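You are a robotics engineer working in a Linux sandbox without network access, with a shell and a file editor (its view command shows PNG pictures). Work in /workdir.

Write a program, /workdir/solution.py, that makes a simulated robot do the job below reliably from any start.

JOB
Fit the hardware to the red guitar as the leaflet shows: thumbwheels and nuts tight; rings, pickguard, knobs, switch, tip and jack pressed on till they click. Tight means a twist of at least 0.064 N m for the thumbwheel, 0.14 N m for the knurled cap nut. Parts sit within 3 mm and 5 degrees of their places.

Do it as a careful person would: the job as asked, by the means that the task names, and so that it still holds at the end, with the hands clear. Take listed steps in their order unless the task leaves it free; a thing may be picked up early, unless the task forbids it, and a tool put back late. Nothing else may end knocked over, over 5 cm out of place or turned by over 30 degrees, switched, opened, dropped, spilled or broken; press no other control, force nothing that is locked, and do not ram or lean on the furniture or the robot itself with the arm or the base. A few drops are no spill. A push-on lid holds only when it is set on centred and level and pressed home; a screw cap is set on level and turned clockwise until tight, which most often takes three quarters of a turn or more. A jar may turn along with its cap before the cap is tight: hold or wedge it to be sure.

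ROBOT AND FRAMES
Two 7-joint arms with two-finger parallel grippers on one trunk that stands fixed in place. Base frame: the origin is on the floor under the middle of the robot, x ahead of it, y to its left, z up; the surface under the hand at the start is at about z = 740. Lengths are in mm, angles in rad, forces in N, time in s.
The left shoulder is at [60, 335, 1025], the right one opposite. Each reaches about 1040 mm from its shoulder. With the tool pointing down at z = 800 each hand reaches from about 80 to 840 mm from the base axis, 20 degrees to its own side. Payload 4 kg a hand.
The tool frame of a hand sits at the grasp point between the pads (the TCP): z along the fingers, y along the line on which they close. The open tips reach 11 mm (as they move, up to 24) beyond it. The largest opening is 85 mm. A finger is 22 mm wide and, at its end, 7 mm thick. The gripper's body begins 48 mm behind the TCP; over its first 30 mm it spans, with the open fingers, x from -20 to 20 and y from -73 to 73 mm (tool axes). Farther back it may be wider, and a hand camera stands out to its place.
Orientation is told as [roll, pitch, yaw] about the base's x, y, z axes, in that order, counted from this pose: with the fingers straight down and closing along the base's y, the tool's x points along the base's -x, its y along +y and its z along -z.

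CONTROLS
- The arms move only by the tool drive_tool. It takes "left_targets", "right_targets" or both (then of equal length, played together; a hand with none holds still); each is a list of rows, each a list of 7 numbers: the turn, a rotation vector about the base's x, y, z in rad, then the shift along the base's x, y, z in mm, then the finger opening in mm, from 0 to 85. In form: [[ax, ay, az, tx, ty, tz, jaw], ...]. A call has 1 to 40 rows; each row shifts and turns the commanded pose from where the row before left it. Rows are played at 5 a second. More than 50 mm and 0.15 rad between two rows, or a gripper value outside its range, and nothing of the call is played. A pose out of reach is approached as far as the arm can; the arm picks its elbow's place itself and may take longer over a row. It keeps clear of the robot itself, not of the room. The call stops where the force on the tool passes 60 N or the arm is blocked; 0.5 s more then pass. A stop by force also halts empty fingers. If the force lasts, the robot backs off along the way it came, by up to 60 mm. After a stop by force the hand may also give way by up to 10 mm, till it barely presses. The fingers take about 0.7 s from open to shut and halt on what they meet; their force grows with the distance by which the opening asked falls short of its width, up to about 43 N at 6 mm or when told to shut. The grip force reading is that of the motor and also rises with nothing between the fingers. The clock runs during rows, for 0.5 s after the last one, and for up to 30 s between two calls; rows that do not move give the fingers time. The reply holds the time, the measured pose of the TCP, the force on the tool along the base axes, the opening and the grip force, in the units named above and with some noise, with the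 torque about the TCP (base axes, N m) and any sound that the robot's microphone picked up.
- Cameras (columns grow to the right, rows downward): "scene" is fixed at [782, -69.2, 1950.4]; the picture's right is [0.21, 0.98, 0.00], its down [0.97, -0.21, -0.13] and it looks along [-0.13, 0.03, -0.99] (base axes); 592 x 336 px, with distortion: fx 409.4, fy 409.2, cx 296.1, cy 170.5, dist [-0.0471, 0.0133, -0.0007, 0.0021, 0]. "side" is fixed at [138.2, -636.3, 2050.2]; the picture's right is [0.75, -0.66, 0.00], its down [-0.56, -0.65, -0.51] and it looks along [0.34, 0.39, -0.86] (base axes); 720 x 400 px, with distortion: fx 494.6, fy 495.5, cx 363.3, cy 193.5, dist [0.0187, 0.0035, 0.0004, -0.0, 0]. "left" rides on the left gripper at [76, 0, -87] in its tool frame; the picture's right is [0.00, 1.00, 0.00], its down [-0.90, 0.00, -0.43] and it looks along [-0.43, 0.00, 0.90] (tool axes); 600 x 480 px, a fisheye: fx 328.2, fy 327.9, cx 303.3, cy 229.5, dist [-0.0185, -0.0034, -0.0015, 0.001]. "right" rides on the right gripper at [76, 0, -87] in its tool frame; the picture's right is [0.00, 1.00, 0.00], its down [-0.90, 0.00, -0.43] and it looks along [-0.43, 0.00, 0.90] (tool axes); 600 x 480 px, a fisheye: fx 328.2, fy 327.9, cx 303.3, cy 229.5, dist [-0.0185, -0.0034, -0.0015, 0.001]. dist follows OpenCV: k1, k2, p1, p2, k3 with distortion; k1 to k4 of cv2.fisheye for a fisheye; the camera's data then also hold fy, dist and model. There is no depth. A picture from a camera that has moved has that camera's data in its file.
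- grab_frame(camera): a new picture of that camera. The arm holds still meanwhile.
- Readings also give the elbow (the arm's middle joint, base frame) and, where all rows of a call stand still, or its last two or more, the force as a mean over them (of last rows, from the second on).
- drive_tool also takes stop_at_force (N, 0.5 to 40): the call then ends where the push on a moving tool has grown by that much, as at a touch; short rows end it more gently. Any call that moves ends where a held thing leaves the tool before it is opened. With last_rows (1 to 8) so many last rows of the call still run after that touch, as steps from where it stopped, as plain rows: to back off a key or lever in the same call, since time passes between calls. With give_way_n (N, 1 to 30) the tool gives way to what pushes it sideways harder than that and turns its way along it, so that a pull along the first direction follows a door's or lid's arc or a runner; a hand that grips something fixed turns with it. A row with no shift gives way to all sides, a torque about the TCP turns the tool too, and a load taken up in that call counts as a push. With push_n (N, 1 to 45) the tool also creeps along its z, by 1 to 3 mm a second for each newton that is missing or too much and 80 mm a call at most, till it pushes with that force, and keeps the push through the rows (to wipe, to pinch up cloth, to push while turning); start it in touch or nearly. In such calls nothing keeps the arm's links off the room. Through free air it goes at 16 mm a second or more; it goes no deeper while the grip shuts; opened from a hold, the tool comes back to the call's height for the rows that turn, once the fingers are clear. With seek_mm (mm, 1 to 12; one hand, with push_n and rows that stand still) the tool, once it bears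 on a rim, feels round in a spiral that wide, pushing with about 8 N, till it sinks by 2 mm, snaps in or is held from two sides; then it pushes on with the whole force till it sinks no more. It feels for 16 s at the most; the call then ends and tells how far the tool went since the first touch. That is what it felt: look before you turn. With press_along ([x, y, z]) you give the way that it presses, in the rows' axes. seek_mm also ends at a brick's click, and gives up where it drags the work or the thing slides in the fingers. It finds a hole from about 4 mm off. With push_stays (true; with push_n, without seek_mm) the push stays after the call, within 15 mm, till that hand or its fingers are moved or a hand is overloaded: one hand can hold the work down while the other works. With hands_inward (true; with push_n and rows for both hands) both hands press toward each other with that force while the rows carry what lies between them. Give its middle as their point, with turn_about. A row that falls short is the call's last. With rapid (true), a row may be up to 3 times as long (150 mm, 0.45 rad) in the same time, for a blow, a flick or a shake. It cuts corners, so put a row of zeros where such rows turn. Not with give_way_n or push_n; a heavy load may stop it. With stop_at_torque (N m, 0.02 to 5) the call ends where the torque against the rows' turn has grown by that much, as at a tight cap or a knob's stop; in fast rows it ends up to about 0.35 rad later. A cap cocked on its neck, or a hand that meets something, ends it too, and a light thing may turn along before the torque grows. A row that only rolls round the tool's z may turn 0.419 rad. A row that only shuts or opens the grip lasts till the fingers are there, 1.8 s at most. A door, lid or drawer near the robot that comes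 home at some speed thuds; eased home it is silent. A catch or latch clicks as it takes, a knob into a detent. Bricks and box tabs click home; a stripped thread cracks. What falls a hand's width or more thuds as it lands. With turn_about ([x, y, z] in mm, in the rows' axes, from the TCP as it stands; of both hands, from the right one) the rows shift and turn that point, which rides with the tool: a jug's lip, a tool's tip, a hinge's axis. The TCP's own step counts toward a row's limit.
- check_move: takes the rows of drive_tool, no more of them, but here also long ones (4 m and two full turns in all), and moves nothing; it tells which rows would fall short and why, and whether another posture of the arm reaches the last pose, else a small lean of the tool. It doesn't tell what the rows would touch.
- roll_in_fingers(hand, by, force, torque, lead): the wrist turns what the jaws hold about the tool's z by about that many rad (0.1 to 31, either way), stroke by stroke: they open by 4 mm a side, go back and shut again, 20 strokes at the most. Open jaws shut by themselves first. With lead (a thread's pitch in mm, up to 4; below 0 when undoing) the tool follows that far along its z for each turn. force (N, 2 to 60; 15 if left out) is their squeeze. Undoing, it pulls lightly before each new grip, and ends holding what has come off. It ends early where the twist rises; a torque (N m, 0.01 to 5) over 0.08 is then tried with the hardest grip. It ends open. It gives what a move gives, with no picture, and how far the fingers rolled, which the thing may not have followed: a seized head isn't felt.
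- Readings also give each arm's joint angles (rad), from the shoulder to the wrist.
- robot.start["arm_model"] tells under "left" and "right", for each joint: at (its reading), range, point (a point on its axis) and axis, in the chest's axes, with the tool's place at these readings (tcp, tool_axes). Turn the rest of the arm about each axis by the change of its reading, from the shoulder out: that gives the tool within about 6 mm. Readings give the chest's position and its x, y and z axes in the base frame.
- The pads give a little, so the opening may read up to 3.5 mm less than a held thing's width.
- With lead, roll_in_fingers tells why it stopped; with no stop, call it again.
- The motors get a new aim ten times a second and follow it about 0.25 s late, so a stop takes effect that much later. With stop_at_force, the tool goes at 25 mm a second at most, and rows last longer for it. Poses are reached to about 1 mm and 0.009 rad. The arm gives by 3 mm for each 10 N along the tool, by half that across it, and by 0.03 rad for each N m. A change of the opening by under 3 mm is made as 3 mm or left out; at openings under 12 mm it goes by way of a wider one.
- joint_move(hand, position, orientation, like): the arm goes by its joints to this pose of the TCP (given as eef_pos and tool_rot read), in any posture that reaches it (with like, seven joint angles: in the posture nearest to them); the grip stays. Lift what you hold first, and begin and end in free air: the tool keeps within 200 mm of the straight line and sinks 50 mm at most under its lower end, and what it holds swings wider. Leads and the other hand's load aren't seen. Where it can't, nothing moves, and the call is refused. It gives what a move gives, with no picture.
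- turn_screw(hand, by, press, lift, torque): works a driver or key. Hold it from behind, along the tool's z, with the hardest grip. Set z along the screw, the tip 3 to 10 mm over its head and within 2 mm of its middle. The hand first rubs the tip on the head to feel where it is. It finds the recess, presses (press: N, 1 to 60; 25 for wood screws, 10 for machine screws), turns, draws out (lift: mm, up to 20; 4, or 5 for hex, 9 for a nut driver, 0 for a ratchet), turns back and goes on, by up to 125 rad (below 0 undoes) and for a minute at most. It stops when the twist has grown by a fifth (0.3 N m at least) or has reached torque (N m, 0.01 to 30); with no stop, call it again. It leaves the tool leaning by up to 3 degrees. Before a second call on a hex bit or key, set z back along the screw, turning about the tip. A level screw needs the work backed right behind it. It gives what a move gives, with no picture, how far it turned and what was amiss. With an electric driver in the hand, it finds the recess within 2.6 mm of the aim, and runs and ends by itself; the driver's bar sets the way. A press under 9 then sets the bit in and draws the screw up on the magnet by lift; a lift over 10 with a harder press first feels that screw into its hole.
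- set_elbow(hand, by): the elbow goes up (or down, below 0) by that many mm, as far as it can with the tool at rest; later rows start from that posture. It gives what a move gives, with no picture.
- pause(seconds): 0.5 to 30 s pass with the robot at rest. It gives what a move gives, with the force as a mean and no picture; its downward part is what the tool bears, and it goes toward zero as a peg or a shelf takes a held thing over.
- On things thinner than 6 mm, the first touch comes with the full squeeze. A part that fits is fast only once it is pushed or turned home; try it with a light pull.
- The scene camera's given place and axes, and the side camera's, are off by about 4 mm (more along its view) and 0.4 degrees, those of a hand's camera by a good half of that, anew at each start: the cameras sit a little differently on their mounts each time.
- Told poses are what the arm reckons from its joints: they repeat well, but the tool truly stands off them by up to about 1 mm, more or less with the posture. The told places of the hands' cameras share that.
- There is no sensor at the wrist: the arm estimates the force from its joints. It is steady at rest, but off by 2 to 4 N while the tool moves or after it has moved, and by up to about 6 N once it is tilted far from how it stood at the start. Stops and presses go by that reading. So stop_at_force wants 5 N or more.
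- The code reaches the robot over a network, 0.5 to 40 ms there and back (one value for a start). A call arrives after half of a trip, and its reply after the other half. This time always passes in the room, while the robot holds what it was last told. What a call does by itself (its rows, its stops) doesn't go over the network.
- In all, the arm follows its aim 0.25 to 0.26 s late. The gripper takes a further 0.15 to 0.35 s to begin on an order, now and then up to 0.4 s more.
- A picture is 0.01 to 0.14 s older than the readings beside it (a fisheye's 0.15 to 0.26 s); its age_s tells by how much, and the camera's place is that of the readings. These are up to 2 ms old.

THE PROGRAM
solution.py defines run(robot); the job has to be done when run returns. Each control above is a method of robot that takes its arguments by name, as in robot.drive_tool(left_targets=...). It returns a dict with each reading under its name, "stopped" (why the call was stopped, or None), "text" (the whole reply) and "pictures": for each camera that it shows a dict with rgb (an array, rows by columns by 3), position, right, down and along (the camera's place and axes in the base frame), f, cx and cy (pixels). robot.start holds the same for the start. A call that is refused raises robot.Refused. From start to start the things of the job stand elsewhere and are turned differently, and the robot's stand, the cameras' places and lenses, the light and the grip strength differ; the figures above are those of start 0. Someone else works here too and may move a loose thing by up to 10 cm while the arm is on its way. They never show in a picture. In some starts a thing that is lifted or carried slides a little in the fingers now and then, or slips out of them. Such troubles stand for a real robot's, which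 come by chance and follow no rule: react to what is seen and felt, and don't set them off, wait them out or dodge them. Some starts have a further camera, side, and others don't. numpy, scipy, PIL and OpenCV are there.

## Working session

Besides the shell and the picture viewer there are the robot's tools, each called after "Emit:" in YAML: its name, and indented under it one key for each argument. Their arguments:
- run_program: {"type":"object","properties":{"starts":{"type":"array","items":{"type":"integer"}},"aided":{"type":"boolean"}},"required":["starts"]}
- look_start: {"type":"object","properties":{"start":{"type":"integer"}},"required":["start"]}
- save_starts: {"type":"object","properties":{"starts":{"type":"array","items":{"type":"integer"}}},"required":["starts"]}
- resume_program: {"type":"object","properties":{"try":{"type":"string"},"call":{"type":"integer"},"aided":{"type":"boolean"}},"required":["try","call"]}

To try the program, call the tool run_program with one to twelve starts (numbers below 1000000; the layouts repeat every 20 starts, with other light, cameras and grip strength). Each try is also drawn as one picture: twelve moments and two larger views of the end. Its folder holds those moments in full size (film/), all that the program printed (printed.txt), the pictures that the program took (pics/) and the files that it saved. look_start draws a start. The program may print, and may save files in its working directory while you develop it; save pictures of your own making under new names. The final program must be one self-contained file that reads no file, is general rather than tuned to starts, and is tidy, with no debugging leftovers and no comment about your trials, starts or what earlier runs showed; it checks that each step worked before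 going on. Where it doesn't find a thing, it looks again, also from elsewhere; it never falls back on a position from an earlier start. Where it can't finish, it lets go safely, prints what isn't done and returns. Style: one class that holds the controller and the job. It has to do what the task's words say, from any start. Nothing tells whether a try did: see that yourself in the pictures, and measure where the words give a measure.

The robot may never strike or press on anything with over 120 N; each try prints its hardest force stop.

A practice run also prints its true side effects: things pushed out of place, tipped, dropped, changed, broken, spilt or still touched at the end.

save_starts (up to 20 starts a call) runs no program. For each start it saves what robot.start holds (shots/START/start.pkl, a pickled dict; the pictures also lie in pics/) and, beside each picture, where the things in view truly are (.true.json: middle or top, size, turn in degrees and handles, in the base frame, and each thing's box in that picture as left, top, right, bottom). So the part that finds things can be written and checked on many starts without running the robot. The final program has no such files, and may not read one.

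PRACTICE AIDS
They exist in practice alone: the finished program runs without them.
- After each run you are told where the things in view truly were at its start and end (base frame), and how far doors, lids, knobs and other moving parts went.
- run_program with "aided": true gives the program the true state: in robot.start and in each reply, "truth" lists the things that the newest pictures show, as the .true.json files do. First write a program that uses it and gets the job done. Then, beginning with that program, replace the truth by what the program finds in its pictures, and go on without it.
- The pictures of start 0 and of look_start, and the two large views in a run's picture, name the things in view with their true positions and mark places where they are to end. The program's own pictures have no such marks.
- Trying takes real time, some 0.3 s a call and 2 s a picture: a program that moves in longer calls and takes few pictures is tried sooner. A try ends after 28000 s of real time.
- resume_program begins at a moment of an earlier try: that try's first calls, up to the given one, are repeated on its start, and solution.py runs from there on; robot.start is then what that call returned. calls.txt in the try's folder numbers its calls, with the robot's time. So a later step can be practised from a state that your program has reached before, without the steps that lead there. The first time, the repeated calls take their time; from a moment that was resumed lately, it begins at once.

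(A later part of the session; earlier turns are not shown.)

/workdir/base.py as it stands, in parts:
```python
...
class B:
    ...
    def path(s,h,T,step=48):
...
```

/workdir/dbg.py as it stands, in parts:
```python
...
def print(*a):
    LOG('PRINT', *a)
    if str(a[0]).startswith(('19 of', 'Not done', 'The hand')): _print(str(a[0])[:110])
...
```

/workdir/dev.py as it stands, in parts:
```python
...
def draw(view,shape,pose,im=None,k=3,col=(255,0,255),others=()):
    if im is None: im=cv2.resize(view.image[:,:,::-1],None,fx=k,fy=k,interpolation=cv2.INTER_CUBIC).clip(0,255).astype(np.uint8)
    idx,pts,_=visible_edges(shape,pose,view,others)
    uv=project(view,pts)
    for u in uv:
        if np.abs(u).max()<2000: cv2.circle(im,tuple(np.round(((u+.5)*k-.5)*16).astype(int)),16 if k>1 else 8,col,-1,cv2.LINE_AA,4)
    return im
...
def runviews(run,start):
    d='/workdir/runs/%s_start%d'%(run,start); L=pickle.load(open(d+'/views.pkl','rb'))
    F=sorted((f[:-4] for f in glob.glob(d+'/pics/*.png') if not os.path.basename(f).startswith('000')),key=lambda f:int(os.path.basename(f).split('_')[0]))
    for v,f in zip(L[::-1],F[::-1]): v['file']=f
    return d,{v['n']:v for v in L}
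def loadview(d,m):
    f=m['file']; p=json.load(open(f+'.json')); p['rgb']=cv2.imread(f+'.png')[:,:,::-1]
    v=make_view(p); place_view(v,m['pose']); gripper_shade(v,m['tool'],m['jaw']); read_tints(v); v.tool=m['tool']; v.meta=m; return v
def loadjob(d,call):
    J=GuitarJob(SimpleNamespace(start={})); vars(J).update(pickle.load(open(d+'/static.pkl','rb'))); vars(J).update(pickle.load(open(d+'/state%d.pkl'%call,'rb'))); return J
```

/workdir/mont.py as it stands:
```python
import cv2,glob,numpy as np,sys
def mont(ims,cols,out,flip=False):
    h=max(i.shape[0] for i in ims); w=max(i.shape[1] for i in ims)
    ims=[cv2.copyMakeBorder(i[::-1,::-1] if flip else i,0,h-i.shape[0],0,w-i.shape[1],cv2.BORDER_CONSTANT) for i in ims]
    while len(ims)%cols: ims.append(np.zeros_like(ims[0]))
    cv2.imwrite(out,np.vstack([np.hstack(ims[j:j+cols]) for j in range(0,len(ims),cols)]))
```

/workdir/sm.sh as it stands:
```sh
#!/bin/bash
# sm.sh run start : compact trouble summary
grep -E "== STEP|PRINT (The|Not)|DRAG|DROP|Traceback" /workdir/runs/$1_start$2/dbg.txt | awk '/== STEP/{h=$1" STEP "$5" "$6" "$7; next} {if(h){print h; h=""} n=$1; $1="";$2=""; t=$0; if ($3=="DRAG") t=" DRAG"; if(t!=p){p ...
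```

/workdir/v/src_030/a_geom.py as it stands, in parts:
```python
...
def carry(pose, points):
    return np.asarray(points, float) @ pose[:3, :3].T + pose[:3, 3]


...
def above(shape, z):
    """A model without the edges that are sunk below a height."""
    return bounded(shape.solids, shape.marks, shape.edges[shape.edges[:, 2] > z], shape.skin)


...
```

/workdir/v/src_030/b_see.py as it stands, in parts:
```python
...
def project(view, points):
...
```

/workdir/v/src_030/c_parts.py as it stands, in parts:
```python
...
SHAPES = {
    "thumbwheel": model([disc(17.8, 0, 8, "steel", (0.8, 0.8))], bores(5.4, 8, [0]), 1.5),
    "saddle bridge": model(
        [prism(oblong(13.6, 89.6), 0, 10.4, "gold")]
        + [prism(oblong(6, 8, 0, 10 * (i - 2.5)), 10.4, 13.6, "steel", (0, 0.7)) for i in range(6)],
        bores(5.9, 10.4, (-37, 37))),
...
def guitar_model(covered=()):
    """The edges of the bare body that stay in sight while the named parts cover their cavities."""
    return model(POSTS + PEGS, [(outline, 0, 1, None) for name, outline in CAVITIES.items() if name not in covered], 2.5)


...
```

Emit:
save_starts:
  starts: [1000,1001,1002,1003,1004,1005,1006,1007,1008,1009,1010,1011,1012,1013,1014,1015,1016,1017,1018,1019]

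```text
shots/1000: start.pkl, pics/000_scene.true.json, pics/000_right.true.json, pics/000_left.true.json, pics/000_side.true.json
shots/1001: start.pkl, pics/000_scene.true.json, pics/000_right.true.json, pics/000_left.true.json, pics/000_side.true.json
shots/1002: start.pkl, pics/000_scene.true.json, pics/000_right.true.json, pics/000_left.true.json, pics/000_side.true.json
shots/1003: start.pkl, pics/000_scene.true.json, pics/000_right.true.json, pics/000_left.true.json, pics/000_side.true.json
shots/1004: start.pkl, pics/000_scene.true.json, pics/000_right.true.json, pics/000_left.true.json, pics/000_side.true.json
shots/1005: start.pkl, pics/000_scene.true.json, pics/000_right.true.json, pics/000_left.true.json, pics/000_side.true.json
shots/1006: start.pkl, pics/000_scene.true.json, pics/000_right.true.json, pics/000_left.true.json, pics/000_side.true.json
shots/1007: start.pkl, pics/000_scene.true.json, pics/000_right.true.json, pics/000_left.true.json, pics/000_side.true.json
shots/1008: start.pkl, pics/000_scene.true.json, pics/000_right.true.json, pics/000_left.true.json, pics/000_side.true.json
shots/1009: start.pkl, pics/000_scene.true.json, pics/000_right.true.json, pics/000_left.true.json, pics/000_side.true.json
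shots/1010: start.pkl, pics/000_scene.true.json, pics/000_right.true.json, pics/000_left.true.json, pics/000_side.true.json
shots/1011: start.pkl, pics/000_scene.true.json, pics/000_right.true.json, pics/000_left.true.json, pics/000_side.true.json
shots/1012: start.pkl, pics/000_scene.true.json, pics/000_right.true.json, pics/000_left.true.json, pics/000_side.true.json
shots/1013: start.pkl, pics/000_scene.true.json, pics/000_right.true.json, pics/000_left.true.json, pics/000_side.true.json
shots/1014: start.pkl, pics/000_scene.true.json, pics/000_right.true.json, pics/000_left.true.json, pics/000_side.true.json
shots/1015: start.pkl, pics/000_scene.true.json, pics/000_right.true.json, pics/000_left.true.json, pics/000_side.true.json
shots/1016: start.pkl, pics/000_scene.true.json, pics/000_right.true.json, pics/000_left.true.json, pics/000_side.true.json
shots/1017: start.pkl, pics/000_scene.true.json, pics/000_right.true.json, pics/000_left.true.json, pics/000_side.true.json
shots/1018: start.pkl, pics/000_scene.true.json, pics/000_right.true.json, pics/000_left.true.json, pics/000_side.true.json
shots/1019: start.pkl, pics/000_scene.true.json, pics/000_right.true.json, pics/000_left.true.json, pics/000_side.true.json
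```

```bash
cd /workdir; ls shots | wc -l; ls shots/1000 shots/1000/pics
```

```text
40
shots/1000:
pics
start.pkl

shots/1000/pics:
000_left.json
000_left.png
000_left.true.json
000_right.json
000_right.png
000_right.true.json
000_scene.json
000_scene.png
000_scene.true.json
000_side.json
000_side.png
000_side.true.json
```

```bash
cd /workdir && cat > w2.py <<'E'
import glob,cv2,numpy as np,os,collections
rows=[]
for d in sorted(glob.glob('runs/0[123]*_start*')):
    if d[5:8] not in ('018','019','022','023','029','030','031'): continue
    for cam in ('right','left'):
        F=sorted(glob.glob(d+'/pics/*_%s.png'%cam),key=lambda f:int(os.path.basename(f).split('_')[0]))
        if not os.path.basename(F[0]).startswith('000'): continue
        g=[]
        for f in F[:9]:
            im=cv2.imread(f)[::3,::3].astype(float); B,G,R=np.moveaxis(np.log(im+12),-1,0)
            t=(R-G<-0.08)&(B-G<0.03)&(G>4.3); g.append((np.median(im[t][:,1]) if t.sum()>30 else 0,im.mean(),np.median(im)))
        g=np.array(g); rows.append((np.median(g[1:,0]),g[0,0],g[0,1],g[0,2],np.median(g[1:,1]),d[5:]+cam))
rows.sort(key=lambda r:-r[0])
for r in rows[:8]+rows[-5:]: print(*['%.0f'%x for x in r[:5]],r[5])
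A=np.array([r[:5] for r in rows]); print(len(A),np.corrcoef(A.T).round(2)[0],A.std(0).round(1),A.mean(0).round())
E
python w2.py; python - <<'E'
import cv2,numpy as np,glob
ims=[cv2.resize(cv2.imread(f),(300,240),interpolation=cv2.INTER_AREA) for f in ['/workdir/runs/031_start137/pics/000_right.png','/workdir/runs/031_start137/pics/000_left.png','/workdir/runs/022_start27/pics/000_right.png','/workdir/runs/029_start114/pics/000_right.png']]
cv2.imwrite('/workdir/v/a.png',np.hstack(ims))
E
```

```text
253 252 180 209 190 031_start137right
215 216 149 163 148 018_start21left
214 210 146 162 149 019_start35left
214 194 137 151 154 022_start27right
214 220 146 164 145 019_start35right
213 194 137 151 154 018_start27right
208 216 149 163 142 022_start21left
208 196 140 156 145 029_start106left
136 146 108 117 100 030_start201left
135 136 102 112 100 019_start37left
132 133 92 103 96 029_start102right
131 130 94 103 96 022_start34left
128 130 94 103 93 019_start34left
156 [1.   0.9  0.85 0.84 0.97] [20.3 21.5 15.5 18.1 14.5] [174. 171. 121. 133. 125.]
```

Emit:
save_starts:
  starts: [1020,1021,1022,1023,1024,1025,1026,1027,1028,1029,1030,1031,1032,1033,1034,1035,1036,1037,1038,1039]

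```text
shots/1020: start.pkl, pics/000_scene.true.json, pics/000_right.true.json, pics/000_left.true.json, pics/000_side.true.json
shots/1021: start.pkl, pics/000_scene.true.json, pics/000_right.true.json, pics/000_left.true.json, pics/000_side.true.json
shots/1022: start.pkl, pics/000_scene.true.json, pics/000_right.true.json, pics/000_left.true.json, pics/000_side.true.json
shots/1023: start.pkl, pics/000_scene.true.json, pics/000_right.true.json, pics/000_left.true.json, pics/000_side.true.json
shots/1024: start.pkl, pics/000_scene.true.json, pics/000_right.true.json, pics/000_left.true.json, pics/000_side.true.json
shots/1025: start.pkl, pics/000_scene.true.json, pics/000_right.true.json, pics/000_left.true.json, pics/000_side.true.json
shots/1026: start.pkl, pics/000_scene.true.json, pics/000_right.true.json, pics/000_left.true.json, pics/000_side.true.json
shots/1027: start.pkl, pics/000_scene.true.json, pics/000_right.true.json, pics/000_left.true.json, pics/000_side.true.json
shots/1028: start.pkl, pics/000_scene.true.json, pics/000_right.true.json, pics/000_left.true.json, pics/000_side.true.json
shots/1029: start.pkl, pics/000_scene.true.json, pics/000_right.true.json, pics/000_left.true.json, pics/000_side.true.json
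shots/1030: start.pkl, pics/000_scene.true.json, pics/000_right.true.json, pics/000_left.true.json, pics/000_side.true.json
shots/1031: start.pkl, pics/000_scene.true.json, pics/000_right.true.json, pics/000_left.true.json, pics/000_side.true.json
shots/1032: start.pkl, pics/000_scene.true.json, pics/000_right.true.json, pics/000_left.true.json, pics/000_side.true.json
shots/1033: start.pkl, pics/000_scene.true.json, pics/000_right.true.json, pics/000_left.true.json, pics/000_side.true.json
shots/1034: start.pkl, pics/000_scene.true.json, pics/000_right.true.json, pics/000_left.true.json, pics/000_side.true.json
shots/1035: start.pkl, pics/000_scene.true.json, pics/000_right.true.json, pics/000_left.true.json, pics/000_side.true.json
shots/1036: start.pkl, pics/000_scene.true.json, pics/000_right.true.json, pics/000_left.true.json, pics/000_side.true.json
shots/1037: start.pkl, pics/000_scene.true.json, pics/000_right.true.json, pics/000_left.true.json, pics/000_side.true.json
shots/1038: start.pkl, pics/000_scene.true.json, pics/000_right.true.json, pics/000_left.true.json, pics/000_side.true.json
shots/1039: start.pkl, pics/000_scene.true.json, pics/000_right.true.json, pics/000_left.true.json, pics/000_side.true.json
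```

Emit:
save_starts:
  starts: [1040,1041,1042,1043,1044,1045,1046,1047,1048,1049,1050,1051,1052,1053,1054,1055,1056,1057,1058,1059]

```text
shots/1040: start.pkl, pics/000_scene.true.json, pics/000_right.true.json, pics/000_left.true.json, pics/000_side.true.json
shots/1041: start.pkl, pics/000_scene.true.json, pics/000_right.true.json, pics/000_left.true.json, pics/000_side.true.json
shots/1042: start.pkl, pics/000_scene.true.json, pics/000_right.true.json, pics/000_left.true.json, pics/000_side.true.json
shots/1043: start.pkl, pics/000_scene.true.json, pics/000_right.true.json, pics/000_left.true.json, pics/000_side.true.json
shots/1044: start.pkl, pics/000_scene.true.json, pics/000_right.true.json, pics/000_left.true.json, pics/000_side.true.json
shots/1045: start.pkl, pics/000_scene.true.json, pics/000_right.true.json, pics/000_left.true.json, pics/000_side.true.json
shots/1046: start.pkl, pics/000_scene.true.json, pics/000_right.true.json, pics/000_left.true.json, pics/000_side.true.json
shots/1047: start.pkl, pics/000_scene.true.json, pics/000_right.true.json, pics/000_left.true.json, pics/000_side.true.json
shots/1048: start.pkl, pics/000_scene.true.json, pics/000_right.true.json, pics/000_left.true.json, pics/000_side.true.json
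shots/1049: start.pkl, pics/000_scene.true.json, pics/000_right.true.json, pics/000_left.true.json, pics/000_side.true.json
shots/1050: start.pkl, pics/000_scene.true.json, pics/000_right.true.json, pics/000_left.true.json, pics/000_side.true.json
shots/1051: start.pkl, pics/000_scene.true.json, pics/000_right.true.json, pics/000_left.true.json, pics/000_side.true.json
shots/1052: start.pkl, pics/000_scene.true.json, pics/000_right.true.json, pics/000_left.true.json, pics/000_side.true.json
shots/1053: start.pkl, pics/000_scene.true.json, pics/000_right.true.json, pics/000_left.true.json, pics/000_side.true.json
shots/1054: start.pkl, pics/000_scene.true.json, pics/000_right.true.json, pics/000_left.true.json, pics/000_side.true.json
shots/1055: start.pkl, pics/000_scene.true.json, pics/000_right.true.json, pics/000_left.true.json, pics/000_side.true.json
shots/1056: start.pkl, pics/000_scene.true.json, pics/000_right.true.json, pics/000_left.true.json, pics/000_side.true.json
shots/1057: start.pkl, pics/000_scene.true.json, pics/000_right.true.json, pics/000_left.true.json, pics/000_side.true.json
shots/1058: start.pkl, pics/000_scene.true.json, pics/000_right.true.json, pics/000_left.true.json, pics/000_side.true.json
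shots/1059: start.pkl, pics/000_scene.true.json, pics/000_right.true.json, pics/000_left.true.json, pics/000_side.true.json
```

Emit:
save_starts:
  starts: [1060,1061,1062,1063,1064,1065,1066,1067,1068,1069,1070,1071,1072,1073,1074,1075,1076,1077,1078,1079]

```text
shots/1060: start.pkl, pics/000_scene.true.json, pics/000_right.true.json, pics/000_left.true.json, pics/000_side.true.json
shots/1061: start.pkl, pics/000_scene.true.json, pics/000_right.true.json, pics/000_left.true.json, pics/000_side.true.json
shots/1062: start.pkl, pics/000_scene.true.json, pics/000_right.true.json, pics/000_left.true.json, pics/000_side.true.json
shots/1063: start.pkl, pics/000_scene.true.json, pics/000_right.true.json, pics/000_left.true.json, pics/000_side.true.json
shots/1064: start.pkl, pics/000_scene.true.json, pics/000_right.true.json, pics/000_left.true.json, pics/000_side.true.json
shots/1065: start.pkl, pics/000_scene.true.json, pics/000_right.true.json, pics/000_left.true.json, pics/000_side.true.json
shots/1066: start.pkl, pics/000_scene.true.json, pics/000_right.true.json, pics/000_left.true.json, pics/000_side.true.json
shots/1067: start.pkl, pics/000_scene.true.json, pics/000_right.true.json, pics/000_left.true.json, pics/000_side.true.json
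shots/1068: start.pkl, pics/000_scene.true.json, pics/000_right.true.json, pics/000_left.true.json, pics/000_side.true.json
shots/1069: start.pkl, pics/000_scene.true.json, pics/000_right.true.json, pics/000_left.true.json, pics/000_side.true.json
shots/1070: start.pkl, pics/000_scene.true.json, pics/000_right.true.json, pics/000_left.true.json, pics/000_side.true.json
shots/1071: start.pkl, pics/000_scene.true.json, pics/000_right.true.json, pics/000_left.true.json, pics/000_side.true.json
shots/1072: start.pkl, pics/000_scene.true.json, pics/000_right.true.json, pics/000_left.true.json, pics/000_side.true.json
shots/1073: start.pkl, pics/000_scene.true.json, pics/000_right.true.json, pics/000_left.true.json, pics/000_side.true.json
shots/1074: start.pkl, pics/000_scene.true.json, pics/000_right.true.json, pics/000_left.true.json, pics/000_side.true.json
shots/1075: start.pkl, pics/000_scene.true.json, pics/000_right.true.json, pics/000_left.true.json, pics/000_side.true.json
shots/1076: start.pkl, pics/000_scene.true.json, pics/000_right.true.json, pics/000_left.true.json, pics/000_side.true.json
shots/1077: start.pkl, pics/000_scene.true.json, pics/000_right.true.json, pics/000_left.true.json, pics/000_side.true.json
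shots/1078: start.pkl, pics/000_scene.true.json, pics/000_right.true.json, pics/000_left.true.json, pics/000_side.true.json
shots/1079: start.pkl, pics/000_scene.true.json, pics/000_right.true.json, pics/000_left.true.json, pics/000_side.true.json
```

Emit:
save_starts:
  starts: [1080,1081,1082,1083,1084,1085,1086,1087,1088,1089,1090,1091,1092,1093,1094,1095,1096,1097,1098,1099]

```text
shots/1080: start.pkl, pics/000_scene.true.json, pics/000_right.true.json, pics/000_left.true.json, pics/000_side.true.json
shots/1081: start.pkl, pics/000_scene.true.json, pics/000_right.true.json, pics/000_left.true.json, pics/000_side.true.json
shots/1082: start.pkl, pics/000_scene.true.json, pics/000_right.true.json, pics/000_left.true.json, pics/000_side.true.json
shots/1083: start.pkl, pics/000_scene.true.json, pics/000_right.true.json, pics/000_left.true.json, pics/000_side.true.json
shots/1084: start.pkl, pics/000_scene.true.json, pics/000_right.true.json, pics/000_left.true.json, pics/000_side.true.json
shots/1085: start.pkl, pics/000_scene.true.json, pics/000_right.true.json, pics/000_left.true.json, pics/000_side.true.json
shots/1086: start.pkl, pics/000_scene.true.json, pics/000_right.true.json, pics/000_left.true.json, pics/000_side.true.json
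shots/1087: start.pkl, pics/000_scene.true.json, pics/000_right.true.json, pics/000_left.true.json, pics/000_side.true.json
shots/1088: start.pkl, pics/000_scene.true.json, pics/000_right.true.json, pics/000_left.true.json, pics/000_side.true.json
shots/1089: start.pkl, pics/000_scene.true.json, pics/000_right.true.json, pics/000_left.true.json, pics/000_side.true.json
shots/1090: start.pkl, pics/000_scene.true.json, pics/000_right.true.json, pics/000_left.true.json, pics/000_side.true.json
shots/1091: start.pkl, pics/000_scene.true.json, pics/000_right.true.json, pics/000_left.true.json, pics/000_side.true.json
shots/1092: start.pkl, pics/000_scene.true.json, pics/000_right.true.json, pics/000_left.true.json, pics/000_side.true.json
shots/1093: start.pkl, pics/000_scene.true.json, pics/000_right.true.json, pics/000_left.true.json, pics/000_side.true.json
shots/1094: start.pkl, pics/000_scene.true.json, pics/000_right.true.json, pics/000_left.true.json, pics/000_side.true.json
shots/1095: start.pkl, pics/000_scene.true.json, pics/000_right.true.json, pics/000_left.true.json, pics/000_side.true.json
shots/1096: start.pkl, pics/000_scene.true.json, pics/000_right.true.json, pics/000_left.true.json, pics/000_side.true.json
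shots/1097: start.pkl, pics/000_scene.true.json, pics/000_right.true.json, pics/000_left.true.json, pics/000_side.true.json
shots/1098: start.pkl, pics/000_scene.true.json, pics/000_right.true.json, pics/000_left.true.json, pics/000_side.true.json
shots/1099: start.pkl, pics/000_scene.true.json, pics/000_right.true.json, pics/000_left.true.json, pics/000_side.true.json
```

```bash
cd /workdir && cat > w2.py <<'E'
import glob,cv2,numpy as np,os,collections
R=collections.defaultdict(list)
for d in sorted(glob.glob('shots/*'))+glob.glob('runs/031_start137'):
    for cam in ('right','left','scene','side'):
        f=d+'/pics/000_%s.png'%cam
        if not os.path.exists(f): continue
        im0=cv2.imread(f).astype(np.float32); im=cv2.GaussianBlur(im0,(0,0),1.5); B,G,Rr=np.moveaxis(np.log(im+12),-1,0)
        t=(Rr-G<-0.08)&(B-G<0.05)&(G>3.8); t=cv2.erode(t.astype(np.uint8),np.ones((5,5)))>0
        c=np.median(im[t],0)[::-1] if t.sum()>100 else np.zeros(3)
        R[cam[0]=='s'].append((c[1],np.log((c[0]+12)/(c[1]+12)),np.log((c[2]+12)/(c[1]+12)),(im0-im)[t].std() if t.sum()>100 else 0,f))
for k,r in R.items():
    A=np.array([q[:4] for q in r]); print(k,len(A)); print(np.percentile(A,[0,1,5,50,95,99,100],axis=0).T.round(2))
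    r.sort(key=lambda q:-q[0]); print([(int(q[0]),q[4][6:10]+q[4][-9:-4]) for q in r[:8]+r[-5:]])
E
python w2.py
```

```text
False 242
[[ 0.0000e+00  1.2309e+02  1.3843e+02  1.7039e+02  2.0503e+02  2.2043e+02
   2.5334e+02]
 [-2.9000e-01 -2.7000e-01 -2.5000e-01 -2.0000e-01 -1.6000e-01 -1.3000e-01
   0.0000e+00]
 [-2.4000e-01 -2.3000e-01 -2.2000e-01 -1.5000e-01 -1.0000e-01 -7.0000e-02
   1.0000e-02]
 [ 0.0000e+00  1.2500e+00  1.5600e+00  2.6900e+00  3.9000e+00  4.5200e+00
   5.3300e+00]]
[(253, '31_sright'), (228, '1003_left'), (221, '1003right'), (218, '1010right'), (212, '1008_left'), (210, '5/piright'), (210, '1029right'), (208, '1028_left'), (128, '1048_left'), (126, '1078_left'), (120, '1011right'), (92, '1050_left'), (0, '1086_left')]
True 242
[[ 1.1077e+02  1.2046e+02  1.2925e+02  1.5976e+02  1.8831e+02  1.9955e+02
   2.2702e+02]
 [-3.0000e-01 -2.9000e-01 -2.6000e-01 -2.1000e-01 -1.6000e-01 -1.3000e-01
  -9.0000e-02]
 [-2.4000e-01 -2.3000e-01 -2.2000e-01 -1.5000e-01 -1.0000e-01 -8.0000e-02
  -6.0000e-02]
 [ 9.2000e-01  1.1100e+00  1.3700e+00  2.1800e+00  3.3200e+00  4.6400e+00
   5.1800e+00]]
[(227, '1036_side'), (215, '11/p_side'), (199, '31_s_side'), (198, '1005_side'), (197, '1098_side'), (195, '1043scene'), (192, '1027scene'), (191, '1028_side'), (121, '1/pi_side'), (121, '1065_side'), (119, '1018scene'), (112, '1085_side'), (110, '1006_side')]
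```

```bash
cd /workdir; cat r11.py | head -30; python r11.py 031 | cut -c1-150
```

```text
import re,sys,glob
for d in sorted(glob.glob('runs/%s_start*'%sys.argv[1])):
    L=open(d+'/dbg.txt').read().split('\n')
    for i,l in enumerate(L):
        if ' DROP ' in l or 'slipped out' in l:
            out=[]; 
            for m in L[i+1:]:
                if 'is fitted' in m: out.append('OK'); break
                if 'Not done' in m: out.append('FAIL'); break
                if ' inspect' in m and len(out)<4:
                    r=re.search(r'-> (.*?) \[(.*?)\] y\S+ t(\d+) s(\S+)',m); out.append('z%.0f t%s s%s'%(float(r[2].split()[2]),r[3],r[4]) if r else 'none')
                if ' search' in m and len(out)<4: out.append('S'+m.split()[-1])
            g=re.findall(r'\[(.*?)\]',l)
            print(d[-3:],l.split()[0],(re.search(r'DROP (.*?) \[',l) or re.search(r'The (.*?):',l))[1][:14],[round(float(x)) for x in g[1].split()[:2]] if g else 'REAL',' '.join(out))
120 126 saddle bridge REAL S3 z755 t90 s0.33 z755 t90 s0.33 z755 t90 s0.35 OK
120 582 covered pickup [-308, -97] S3 z767 t90 s0.20 z755 t0 s0.55 OK
120 650 slim pickup REAL S3 z763 t0 s0.81 OK
120 722 pickup ring [-419, 22] S3 z748 t8 s0.51 z744 t0 s0.59 OK
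120 794 pickup ring [-218, -12] S3 z767 t24 s0.47 z752 t0 s0.61 OK
120 871 pickguard [-368, 13] S3 z754 t0 s0.65 OK
120 921 control plate REAL S3 z800 t0 s0.28 OK
120 1006 control knob [88, -111] S3 z757 t0 s0.55 OK
125 127 saddle bridge [70, 2] S3 z791 t0 s0.31 OK
125 300 covered pickup [-116, 9] S3 z794 t20 s0.16 z763 t0 s0.30 S3 OK
125 340 covered pickup REAL S3 z763 t0 s0.29 OK
125 386 slim pickup [-308, -53] S3 z763 t0 s0.35 OK
125 430 twin-coil pick REAL S3 z763 t0 s0.51 OK
125 562 pickguard [-187, -6] S3 z750 t11 s0.32 S3 z743 t9 s0.13 FAIL
132 94 thumbwheel [185, 40] S3 z744 t0 s0.15 z752 t0 s0.27 OK
132 269 cap nut [270, 17] S3 z755 t180 s0.33 z758 t90 s0.44 z755 t0 s0.38 OK
132 425 slim pickup [-228, -2] S3 z763 t0 s0.56 OK
132 608 control plate [-148, 41] S3 z800 t0 s0.26 OK
132 729 control knob [138, -111] S3 z795 t90 s0.38 z757 t0 s0.59 OK
132 805 jack REAL S3 z798 t0 s0.54 OK
133 99 thumbwheel [284, 9] S3 z752 t0 s0.29 z752 t0 s0.32 z744 t180 s0.38 OK
133 270 saddle bridge [70, 0] S3 z798 t0 s0.21 OK
133 317 tailpiece bar [218, 127] S3 z750 t90 s0.34 z749 t90 s0.32 z750 t90 s0.34 FAIL
134 61 thumbwheel [335, -16] S3 z752 t0 s0.28 S3 z752 t0 s0.27 OK
134 84 thumbwheel REAL S3 z752 t0 s0.27 S3 z752 t0 s0.31 OK
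134 111 thumbwheel REAL S3 z752 t0 s0.31 z752 t0 s0.29 OK
134 230 saddle bridge [163, -61] S3 z755 t180 s0.32 z755 t180 s0.31 z755 t180 s0.32 FAIL
135 154 tailpiece bar [184, 39] S3 z748 t0 s0.37 z748 t0 s0.44 z756 t0 s0.56 OK
135 390 pickup ring [-90, 0] S3 z794 t15 s0.37 z752 t0 s0.56 OK
135 461 pickup ring [-199, -1] S3 z762 t25 s0.26 z752 t0 s0.64 OK
135 581 control plate [-74, -26] S3 z780 t27 s0.13 none S3 OK
135 786 control knob [122, -46] S3 z793 t0 s0.25 none z757 t0 s0.60 FAIL
135 1534 control knob REAL S3 z757 t0 s0.55 z795 t90 s0.08 z749 t0 s0.41 FAIL
136 127 saddle bridge REAL S3 z751 t6 s0.43 z747 t0 s0.48 OK
136 230 cap nut [248, 51] S3 z755 t0 s0.35 S3 z758 t90 s0.19 OK
136 255 cap nut REAL S3 z758 t90 s0.19 z755 t0 s0.32 OK
136 661 control knob [370, 18] S3 z757 t0 s0.57 OK
136 719 control knob [133, -44] S3 z793 t0 s0.22 OK
136 864 jack [320, 107] S3 z761 t70 s0.27 z762 t0 s0.56 OK
136 947 switch [291, -65] S3 z761 t127 s0.19 z765 t67 s0.28 z768 t0 s0.39 OK
136 1054 switch tip [310, 117] S3 z754 t90 s0.30 z758 t0 s0.34 OK
137 91 thumbwheel [414, 24] S3 z744 t0 s0.13 z788 t180 s0.23 z793 t90 s0.18 OK
138 97 thumbwheel [322, 88] S3 z752 t0 s0.24 OK
138 155 saddle bridge [120, -24] S3 z791 t0 s0.32 OK
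138 202 tailpiece bar [158, 32] S3 z752 t0 s0.38 S3 z752 t0 s0.38 FAIL
139 187 cap nut [306, 54] S3 z755 t0 s0.39 OK
139 281 covered pickup [-379, -81] S3 z771 t131 s0.04 S3 z780 t30 s0.25 OK
139 374 slim pickup [-546, -86] S3 z755 t0 s0.85 OK
139 443 twin-coil pick REAL S3 z759 t90 s0.31 z755 t0 s0.37 none FAIL
```

```bash
cd /workdir && for s in 125 134 135 138; do echo "---- $s"; ./sm.sh 031 $s 120 | tac | awk '{print} /STEP/{exit}' | tac | head -14; done
```

```text
---- 125
547 STEP 12 pickguard cpu
   562  DROP pickguard [575.7 229.7 836.9] [-186.9 -6.5 53.6]
   581  PRINT The pickguard: the fingers did not close on it
   593  DRAG pickguard [568.8 262.2 742.9] y-10 t9 s0.13 None
   593  PRINT The pickguard: the hands can't get at it
   611  PRINT The pickguard: the fingers did not close on it
   623  DRAG pickguard [569.4 263.9 747.2] y1 t177 s0.18 None
   623  PRINT The pickguard: the hands can't get at it
   633  DRAG pickguard [569.2 264.0 745.8] y166 t180 s0.15 None
   633  PRINT The pickguard: the hands can't get at it
   643  DRAG pickguard [569.1 264.2 747.5] y13 t176 s0.16 None
   643  PRINT The pickguard: the hands can't get at it
   653  DRAG pickguard [568.7 264.2 747.8] y18 t176 s0.15 None
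   653  PRINT The pickguard: the hands can't get at it
---- 134
214 STEP 3 saddle bridge
   230  DROP saddle bridge [585.1 -222.8 848.4] [162.9 -60.9 64.5]
   241  DRAG saddle bridge [555.5 -323.1 754.8] y180 t180 s0.32 ('right', array([ 556.21886804, -322.44567744, 786.13308
   416  PRINT The saddle bridge: the fingertips did not find it
   428  DRAG saddle bridge [484.8 -442.1 751.5] y-33 t164 s0.30 ('right', array([ 509.39784686, -474.30941268, 790.12121
   435  PRINT The saddle bridge: the fingertips did not find it
   447  DRAG saddle bridge [467.0 -447.0 747.8] y20 t90 s0.27 ('right', array([ 467.71743465, -447.84666528, 779.1385368
   636  PRINT Not done (the saddle bridge could not be fitted): saddle bridge, tailpiece bar, cap nut, cap nut, covered 
---- 135
765 STEP 14 control knob
   786  DROP control knob [481.3 -115.4 854.5] [121.8 -45.5 70.8]
   831  PRINT The control knob: it did not come fast
   866  PRINT The control knob: it has slid in the fingers
   969  PRINT The control knob: it did not come fast
   1132  PRINT The control knob: it has slid in the fingers
   1205  PRINT The control knob: it did not come fast
   1399  PRINT The control knob: the fingers met something on their way to it
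   1430  DRAG control knob [382.2 -41.5 794.8] y-81 t90 s0.16 ('left', array([381.86398923, -41.7916985 , 830.12738428])
   1451  PRINT The control knob: the fingers met something on their way to it
   1481  DRAG control knob [384.2 -41.0 794.8] y-109 t90 s0.25 ('left', array([383.87107313, -41.30099761, 830.11713836]
   1534  PRINT The control knob: it slipped out of the fingers
   1587  PRINT The control knob: it did not come fast
   1800  PRINT Not done (the control knob could not be fitted): control knob, control knob, control knob, jack, switch, 
---- 138
187 STEP 4 tailpiece bar
   202  DROP tailpiece bar [665.6 -165.9 844.7] [157.7 32.0 61.3]
   213  DRAG tailpiece bar [693.0 -222.7 752.3] y92 t0 s0.38 ('right', array([ 692.57944304, -222.7802229 , 785.78967472
   220  PRINT The tailpiece bar: the fingertips did not find it
   232  DRAG tailpiece bar [692.9 -223.2 752.4] y92 t0 s0.38 ('right', array([ 692.55363879, -223.19735522, 785.9313919 
   239  PRINT The tailpiece bar: the fingertips did not find it
   251  DRAG tailpiece bar [693.0 -222.7 752.0] y92 t0 s0.36 ('right', array([ 695.58199792, -227.18650305, 785.54989349
   258  PRINT The tailpiece bar: the fingertips did not find it
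   271  DRAG tailpiece bar [692.9 -223.0 752.3] y92 t0 s0.37 ('right', array([ 692.48171896, -223.06172523, 785.76534605
   278  PRINT The tailpiece bar: the fingertips did not find it
   290  DRAG tailpiece bar [693.0 -223.0 752.3] y92 t0 s0.36 ('right', array([ 692.62842115, -223.06322579, 785.79115411
   297  PRINT The tailpiece bar: the fingertips did not find it
   309  DRAG tailpiece bar [693.0 -223.2 752.3] y92 t0 s0.37 ('right', array([ 692.59221069, -223.19259884, 785.75789731
   316  PRINT The tailpiece bar: the fingertips did not find it
```

```bash
cd /workdir && awk '$1>=735 && $1<=975' runs/031_start135/dbg.txt | grep -v -E "joint_move|extra|stopped stopped" | cut -c1-150 | head -90
```

```text
735 1851    load slid 0.49 0.29 [-0.1 -0.3 0.4] [0.1 0.2 -0.1]
738 1856    set down control plate [523.6 334.4 764.3] y-0 t0 s1.00
744 1868  inspect control plate [523.6 334.4 764.3] y-0 t0 s1.00 -> control plate [522.8 334.4 764.3] y0 t0 s0.18 [3.6 8.3 6.0 -10.0 1.6] ['contr t2 y
744 1868  pick left pitch -0.00 cost 0.00 open 45.60 to seat q3 0.23
750 1882    width 32.00 held [-0.0 0.0 35.0]
755 1889    load slid 0.66 0.33 [-0.3 -0.4 -0.4] [0.2 0.1 0.0]
755 1889    guitar 0.55 [-0.1 -0.6 -0.1]
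757 1891    load slid 0.60 0.34 [-0.2 -0.4 -0.3] [-0.1 0.3 0.1]
757 1891    guitar 0.56 [0.1 0.3 -0.0]
760 1897    push 6  [87.9 -111.4 -11.5] [0.2, 1.2, 3.6]
765 1902    guitar 0.59 [0.3 0.4 0.0]
765 1902    confirm 0.45 [0.5 -0.8 1.6] 0.00
765 1902 PRINT 13 of 19: the control plate is fitted
765 1902 == STEP 14 control knob cpu 144.56
775 1923  inspect control knob [638.1 -333.1 756.9] y-0 t1 s0.60 -> control knob [638.2 -332.8 756.6] y0 t0 s0.56 [7.2 6.6 7.9 8.4 0.3] ['contr t179 y
775 1923  pick right pitch 0.00 cost 0.00 open 35.60 to seat q3 -0.41
783 1935    width 21.80 held [0.6 -0.0 30.1]
786 1940  DROP control knob [481.3 -115.4 854.5] [121.8 -45.5 70.8]
786 1940 PRINT The control knob: dropped on purpose
793 1955  search control knob 3
793 1955    truth [([539.0, -335.0, 756.0], 0), ([512.0, -158.0, 792.0], 0), ([422.0, -442.0, 748.0], 0)]
793 1955    new control knob [512.0 -158.4 792.2] y0 t1 s0.37
797 1964  inspect control knob [512.0 -158.4 792.2] y0 t1 s0.37 -> control knob [512.2 -158.1 792.7] y-3 t0 s0.25 [5.0 5.4 6.3 8.2 2.6] ['contr t180 y
797 1964  pick right pitch 0.00 cost 0.00 open 35.60 to seat q3 -0.58
803 1976    width 21.80 held [0.3 0.0 29.5]
808 1981    load slid 0.30 0.60 [-0.3 0.0 -0.1] [0.1 -0.0 0.0]
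808 1981    guitar 0.54 [-0.5 0.1 0.5]
810 1982    load slid 0.35 0.61 [-0.3 -0.0 -0.1] [0.2 -0.2 0.0]
810 1982    guitar 0.54 [0.3 -0.1 0.0]
813 1987    push 6  [37.9 -111.0 17.9] [-3.1, -2.0, 5.5]
814 2004    push 10 {'seek_mm': 3} [38.2 -108.0 15.3] [-2.9, 2.5, 9.3]
815 2006    push 6  [39.9 -108.3 15.7] [-1.6, 2.5, 6.8]
816 2008    push 14  [39.8 -108.3 15.7] [-2.3, -0.4, 15.1]
817 2010    push 20  [39.7 -108.2 15.6] [-3.6, -1.9, 21.6]
818 2012    push 26  [39.1 -108.0 12.3] [-4.3, -2.2, 24.9]
819 2013    push 32  [39.1 -108.0 12.0] [-5.6, -3.7, 31.7]
826 2026    push 20  None [-4.3, -2.4, 19.9]
827 2027    push 30  None [-6.4, -4.1, 29.8]
828 2029    push 40  None [-8.4, -5.9, 39.7]
831 2034    confirm
831 2034 PRINT The control knob: it did not come fast
836 2044  inspect control knob [422.6 -30.3 808.6] y27 t0 s1.00 -> None None None
843 2062  inspect control knob [539.1 -335.1 756.3] y1 t1 s0.57 -> control knob [539.1 -335.0 756.7] y1 t0 s0.60 [7.5 6.6 8.2 8.4 3.3] ['contr t180 y-
843 2062  pick right pitch -0.00 cost 0.00 open 35.60 to seat q3 -0.46
851 2074    width 21.80 held [0.3 0.0 29.7]
856 2080    load slid 0.24 0.63 [-0.2 -0.0 -0.1] [0.1 -0.0 0.0]
856 2080    guitar 0.54 [0.4 -0.1 -0.5]
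858 2082    load slid 0.47 0.54 [-0.4 -0.0 -0.1] [-0.2 -0.7 -0.0]
858 2082    guitar 0.54 [-0.2 0.1 -0.0]
861 2086    push 6  [33.4 -109.6 20.8] [-2.0, -0.2, 7.0]
862 2103    push 10 {'seek_mm': 3} [32.5 -111.3 18.4] [-3.7, -4.5, 11.4]
863 2105    push 6  [31.5 -111.0 18.8] [-1.6, -2.2, 5.5]
866 2107    load slid 10.43 0.19 [8.4 -2.3 5.8] [1.9 3.0 0.0]
866 2107 PRINT The control knob: it has slid in the fingers
870 2112    load slid 4.90 0.19 [-4.5 -0.1 -2.0] [-3.2 -5.1 0.1]
873 2118    set down control knob [372.4 51.1 756.6] y-15 t0 s1.00
881 2133  search control knob 3
881 2133    truth [([374.0, 51.0, 748.0], 0), ([422.0, -45.0, 799.0], 86), ([422.0, -442.0, 748.0], 0)]
888 2151  inspect control knob [372.4 51.1 756.6] y-15 t0 s1.00 -> control knob [373.9 50.6 748.7] y-11 t0 s0.44 [6.1 5.7 8.3 8.8 3.3] ['contr t179 y1
888 2151  pick left pitch 7.50 cost 0.68 open 35.60 to [383.7 54.7 740.0] q3 -0.68
897 2170    width 22.10 held [0.5 0.0 26.1]
902 2175    load slid 0.21 0.81 [0.1 -0.0 -0.0] [-0.1 -0.5 0.0]
905 2181    set down control knob [383.6 54.9 748.7] y-15 t0 s1.00
914 2194  inspect control knob [383.6 54.9 748.7] y-15 t0 s1.00 -> control knob [384.2 55.4 748.7] y-13 t0 s0.32 [5.2 5.8 7.4 7.8 5.9] ['contr t178 y-
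914 2194  pick left pitch 11.46 cost 0.81 open 35.60 to seat q3 -0.20
921 2209    width 21.80 held [1.4 0.0 30.5]
926 2214    load slid 0.29 0.66 [0.2 -0.1 0.0] [-0.2 -0.6 0.0]
926 2214    guitar 0.55 [-0.3 0.5 0.3]
928 2216    load slid 0.22 0.65 [0.2 -0.0 0.0] [-0.3 -0.0 0.1]
928 2216    guitar 0.56 [0.3 -0.2 -0.4]
931 2221    push 6  [38.0 -111.5 20.0] [0.4, 1.3, 5.2]
932 2237    push 10 {'seek_mm': 3} [36.5 -110.7 16.8] [-3.0, -1.7, 7.2]
933 2239    push 6  [36.2 -110.5 16.8] [-2.0, -2.0, 5.2]
936 2242    load slid 0.90 0.23 [0.3 -0.8 0.0] [-0.3 -0.1 0.1]
936 2242    guitar 0.53 [0.2 -0.2 -0.3]
938 2243    load slid 1.51 0.50 [-0.7 0.1 -1.2] [-0.8 1.6 0.2]
938 2243    guitar 0.52 [0.1 0.2 -0.0]
941 2248    push 6  [38.9 -111.0 23.6] [-0.5, 1.9, 6.3]
942 2257    push 10 {'seek_mm': 3} [36.1 -113.5 18.1] [0.9, 1.6, 0.4]
943 2259    push 6  [36.1 -113.1 18.0] [-0.2, 2.6, 6.1]
946 2261    load slid 1.81 0.53 [-1.6 -0.2 -0.3] [0.1 1.0 -0.0]
946 2261    guitar 0.52 [0.0 -0.4 0.3]
948 2262    load slid 1.80 0.52 [-1.6 -0.2 -0.2] [0.2 1.0 -0.0]
948 2262    guitar 0.51 [0.1 -0.1 0.2]
951 2267    push 6  [38.7 -111.3 20.0] [-0.2, 0.9, 5.7]
952 2284    push 10 {'seek_mm': 3} [38.8 -117.5 15.8] [2.5, -0.1, 4.9]
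953 2285    push 6  [38.7 -117.5 15.8] [2.4, 0.3, 6.5]
954 2287    push 14  [38.8 -117.6 15.8] [1.1, 1.8, 12.6]
955 2289    push 20  [38.8 -117.6 15.6] [-0.6, 3.2, 19.9]
956 2291    push 26  [39.1 -117.1 13.9] [-2.9, 4.9, 25.3]
```

```bash
cd /workdir && grep -h -B3 "PRINT 13 of" runs/03[01]_start*/dbg.txt | grep -E "push|confirm" | awk '{$1="";$2="";print}' | cut -c1-70 | paste - - | head -20; cat > w1.py <<'E'
from dev import *
d,V=runviews('031',135); J=loadjob(d,765)
P=J.fitted[-1].pose; print(P[:3,3])
ims=[]
for n in (765,808,810,856):
    v=loadview(d,V[n]); g=V[n]['guitar']; sh=above(SHAPES['control plate'],13.8)
    im=draw(v,sh,g@P,k=2); im=draw(v,guitar_model(),g,im,k=2,col=(0,255,0))
    u=project(v,carry(g@P,[(-25,0,17)]))[0]*2; x,y=int(np.clip(u[0]-400,0,400)),int(np.clip(u[1]-220,0,520)); ims.append(im[y:y+440,x:x+800])
cv2.imwrite('v/a.png',np.vstack([np.hstack(ims[:2]),np.hstack(ims[2:])]))
E
python w1.py
```

```text
  push 6 [88.1 -110.8 -11.0] [-3.2, 0.7, 4.5]	  confirm 0.66 [0.4 -0.4 1.9] 0.01
  push 10 {'seek_mm': 3} [85.5 -110.1 -12.0] [-2.0, -2.8, 2.0]	  confirm 0.67 [-1.1 0.4 1.5] 0.01
  push 6 [88.0 -111.0 -11.8] [-2.3, -0.1, 5.0]	  confirm 0.62 [0.4 -0.4 1.8] 0.01
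  push 6 [88.5 -111.1 -11.3] [-0.8, 1.4, 4.2]	  confirm 0.69 [0.5 -0.1 1.9] 0.00
  push 6 [87.5 -110.6 -10.9] [-0.2, 0.2, 3.8]	  confirm 0.64 [0.1 -0.3 2.0] 0.01
  push 6 [89.1 -110.6 -12.1] [-1.7, 1.1, 4.5]	  confirm 0.70 [0.8 0.5 1.1] 0.01
  push 6 [88.3 -110.4 -11.4] [-0.9, 1.1, 5.0]	  confirm 0.69 [0.6 0.4 1.6] 0.01
  push 6 [89.3 -110.0 -12.4] [-0.7, 0.8, 3.8]	  confirm 0.64 [1.0 0.7 1.7] 0.01
  push 6 [88.2 -110.0 -11.6] [-0.8, -0.9, 4.5]	  confirm 0.65 [0.7 0.5 1.3] 0.01
  push 6 [88.6 -111.0 -11.0] [-0.2, 0.3, 5.3]	  confirm 0.65 [0.8 -0.3 1.5] 0.01
  push 6 [88.3 -111.0 -12.4] [-1.2, 0.0, 5.1]	  confirm 0.61 [0.2 0.0 1.4] 0.01
  push 6 [88.1 -111.4 -10.6] [-0.8, 0.1, 4.9]	  confirm 0.67 [0.3 -0.9 2.0] 0.01
  push 6 [88.0 -110.7 -11.2] [-1.7, 2.6, 4.7]	  confirm 0.71 [-0.3 0.5 1.7] 0.00
  push 6 [86.9 -110.2 -11.7] [-0.5, 5.1, 5.6]	  confirm 0.67 [0.1 0.2 1.2] 0.01
  push 6 [87.9 -111.4 -11.5] [0.2, 1.2, 3.6]	  confirm 0.45 [0.5 -0.8 1.6] 0.00
  push 6 [88.0 -110.7 -10.2] [-0.5, 2.3, 4.5]	  confirm 0.65 [0.6 -0.2 1.5] 0.01
[  88. -111.  -14.]
```

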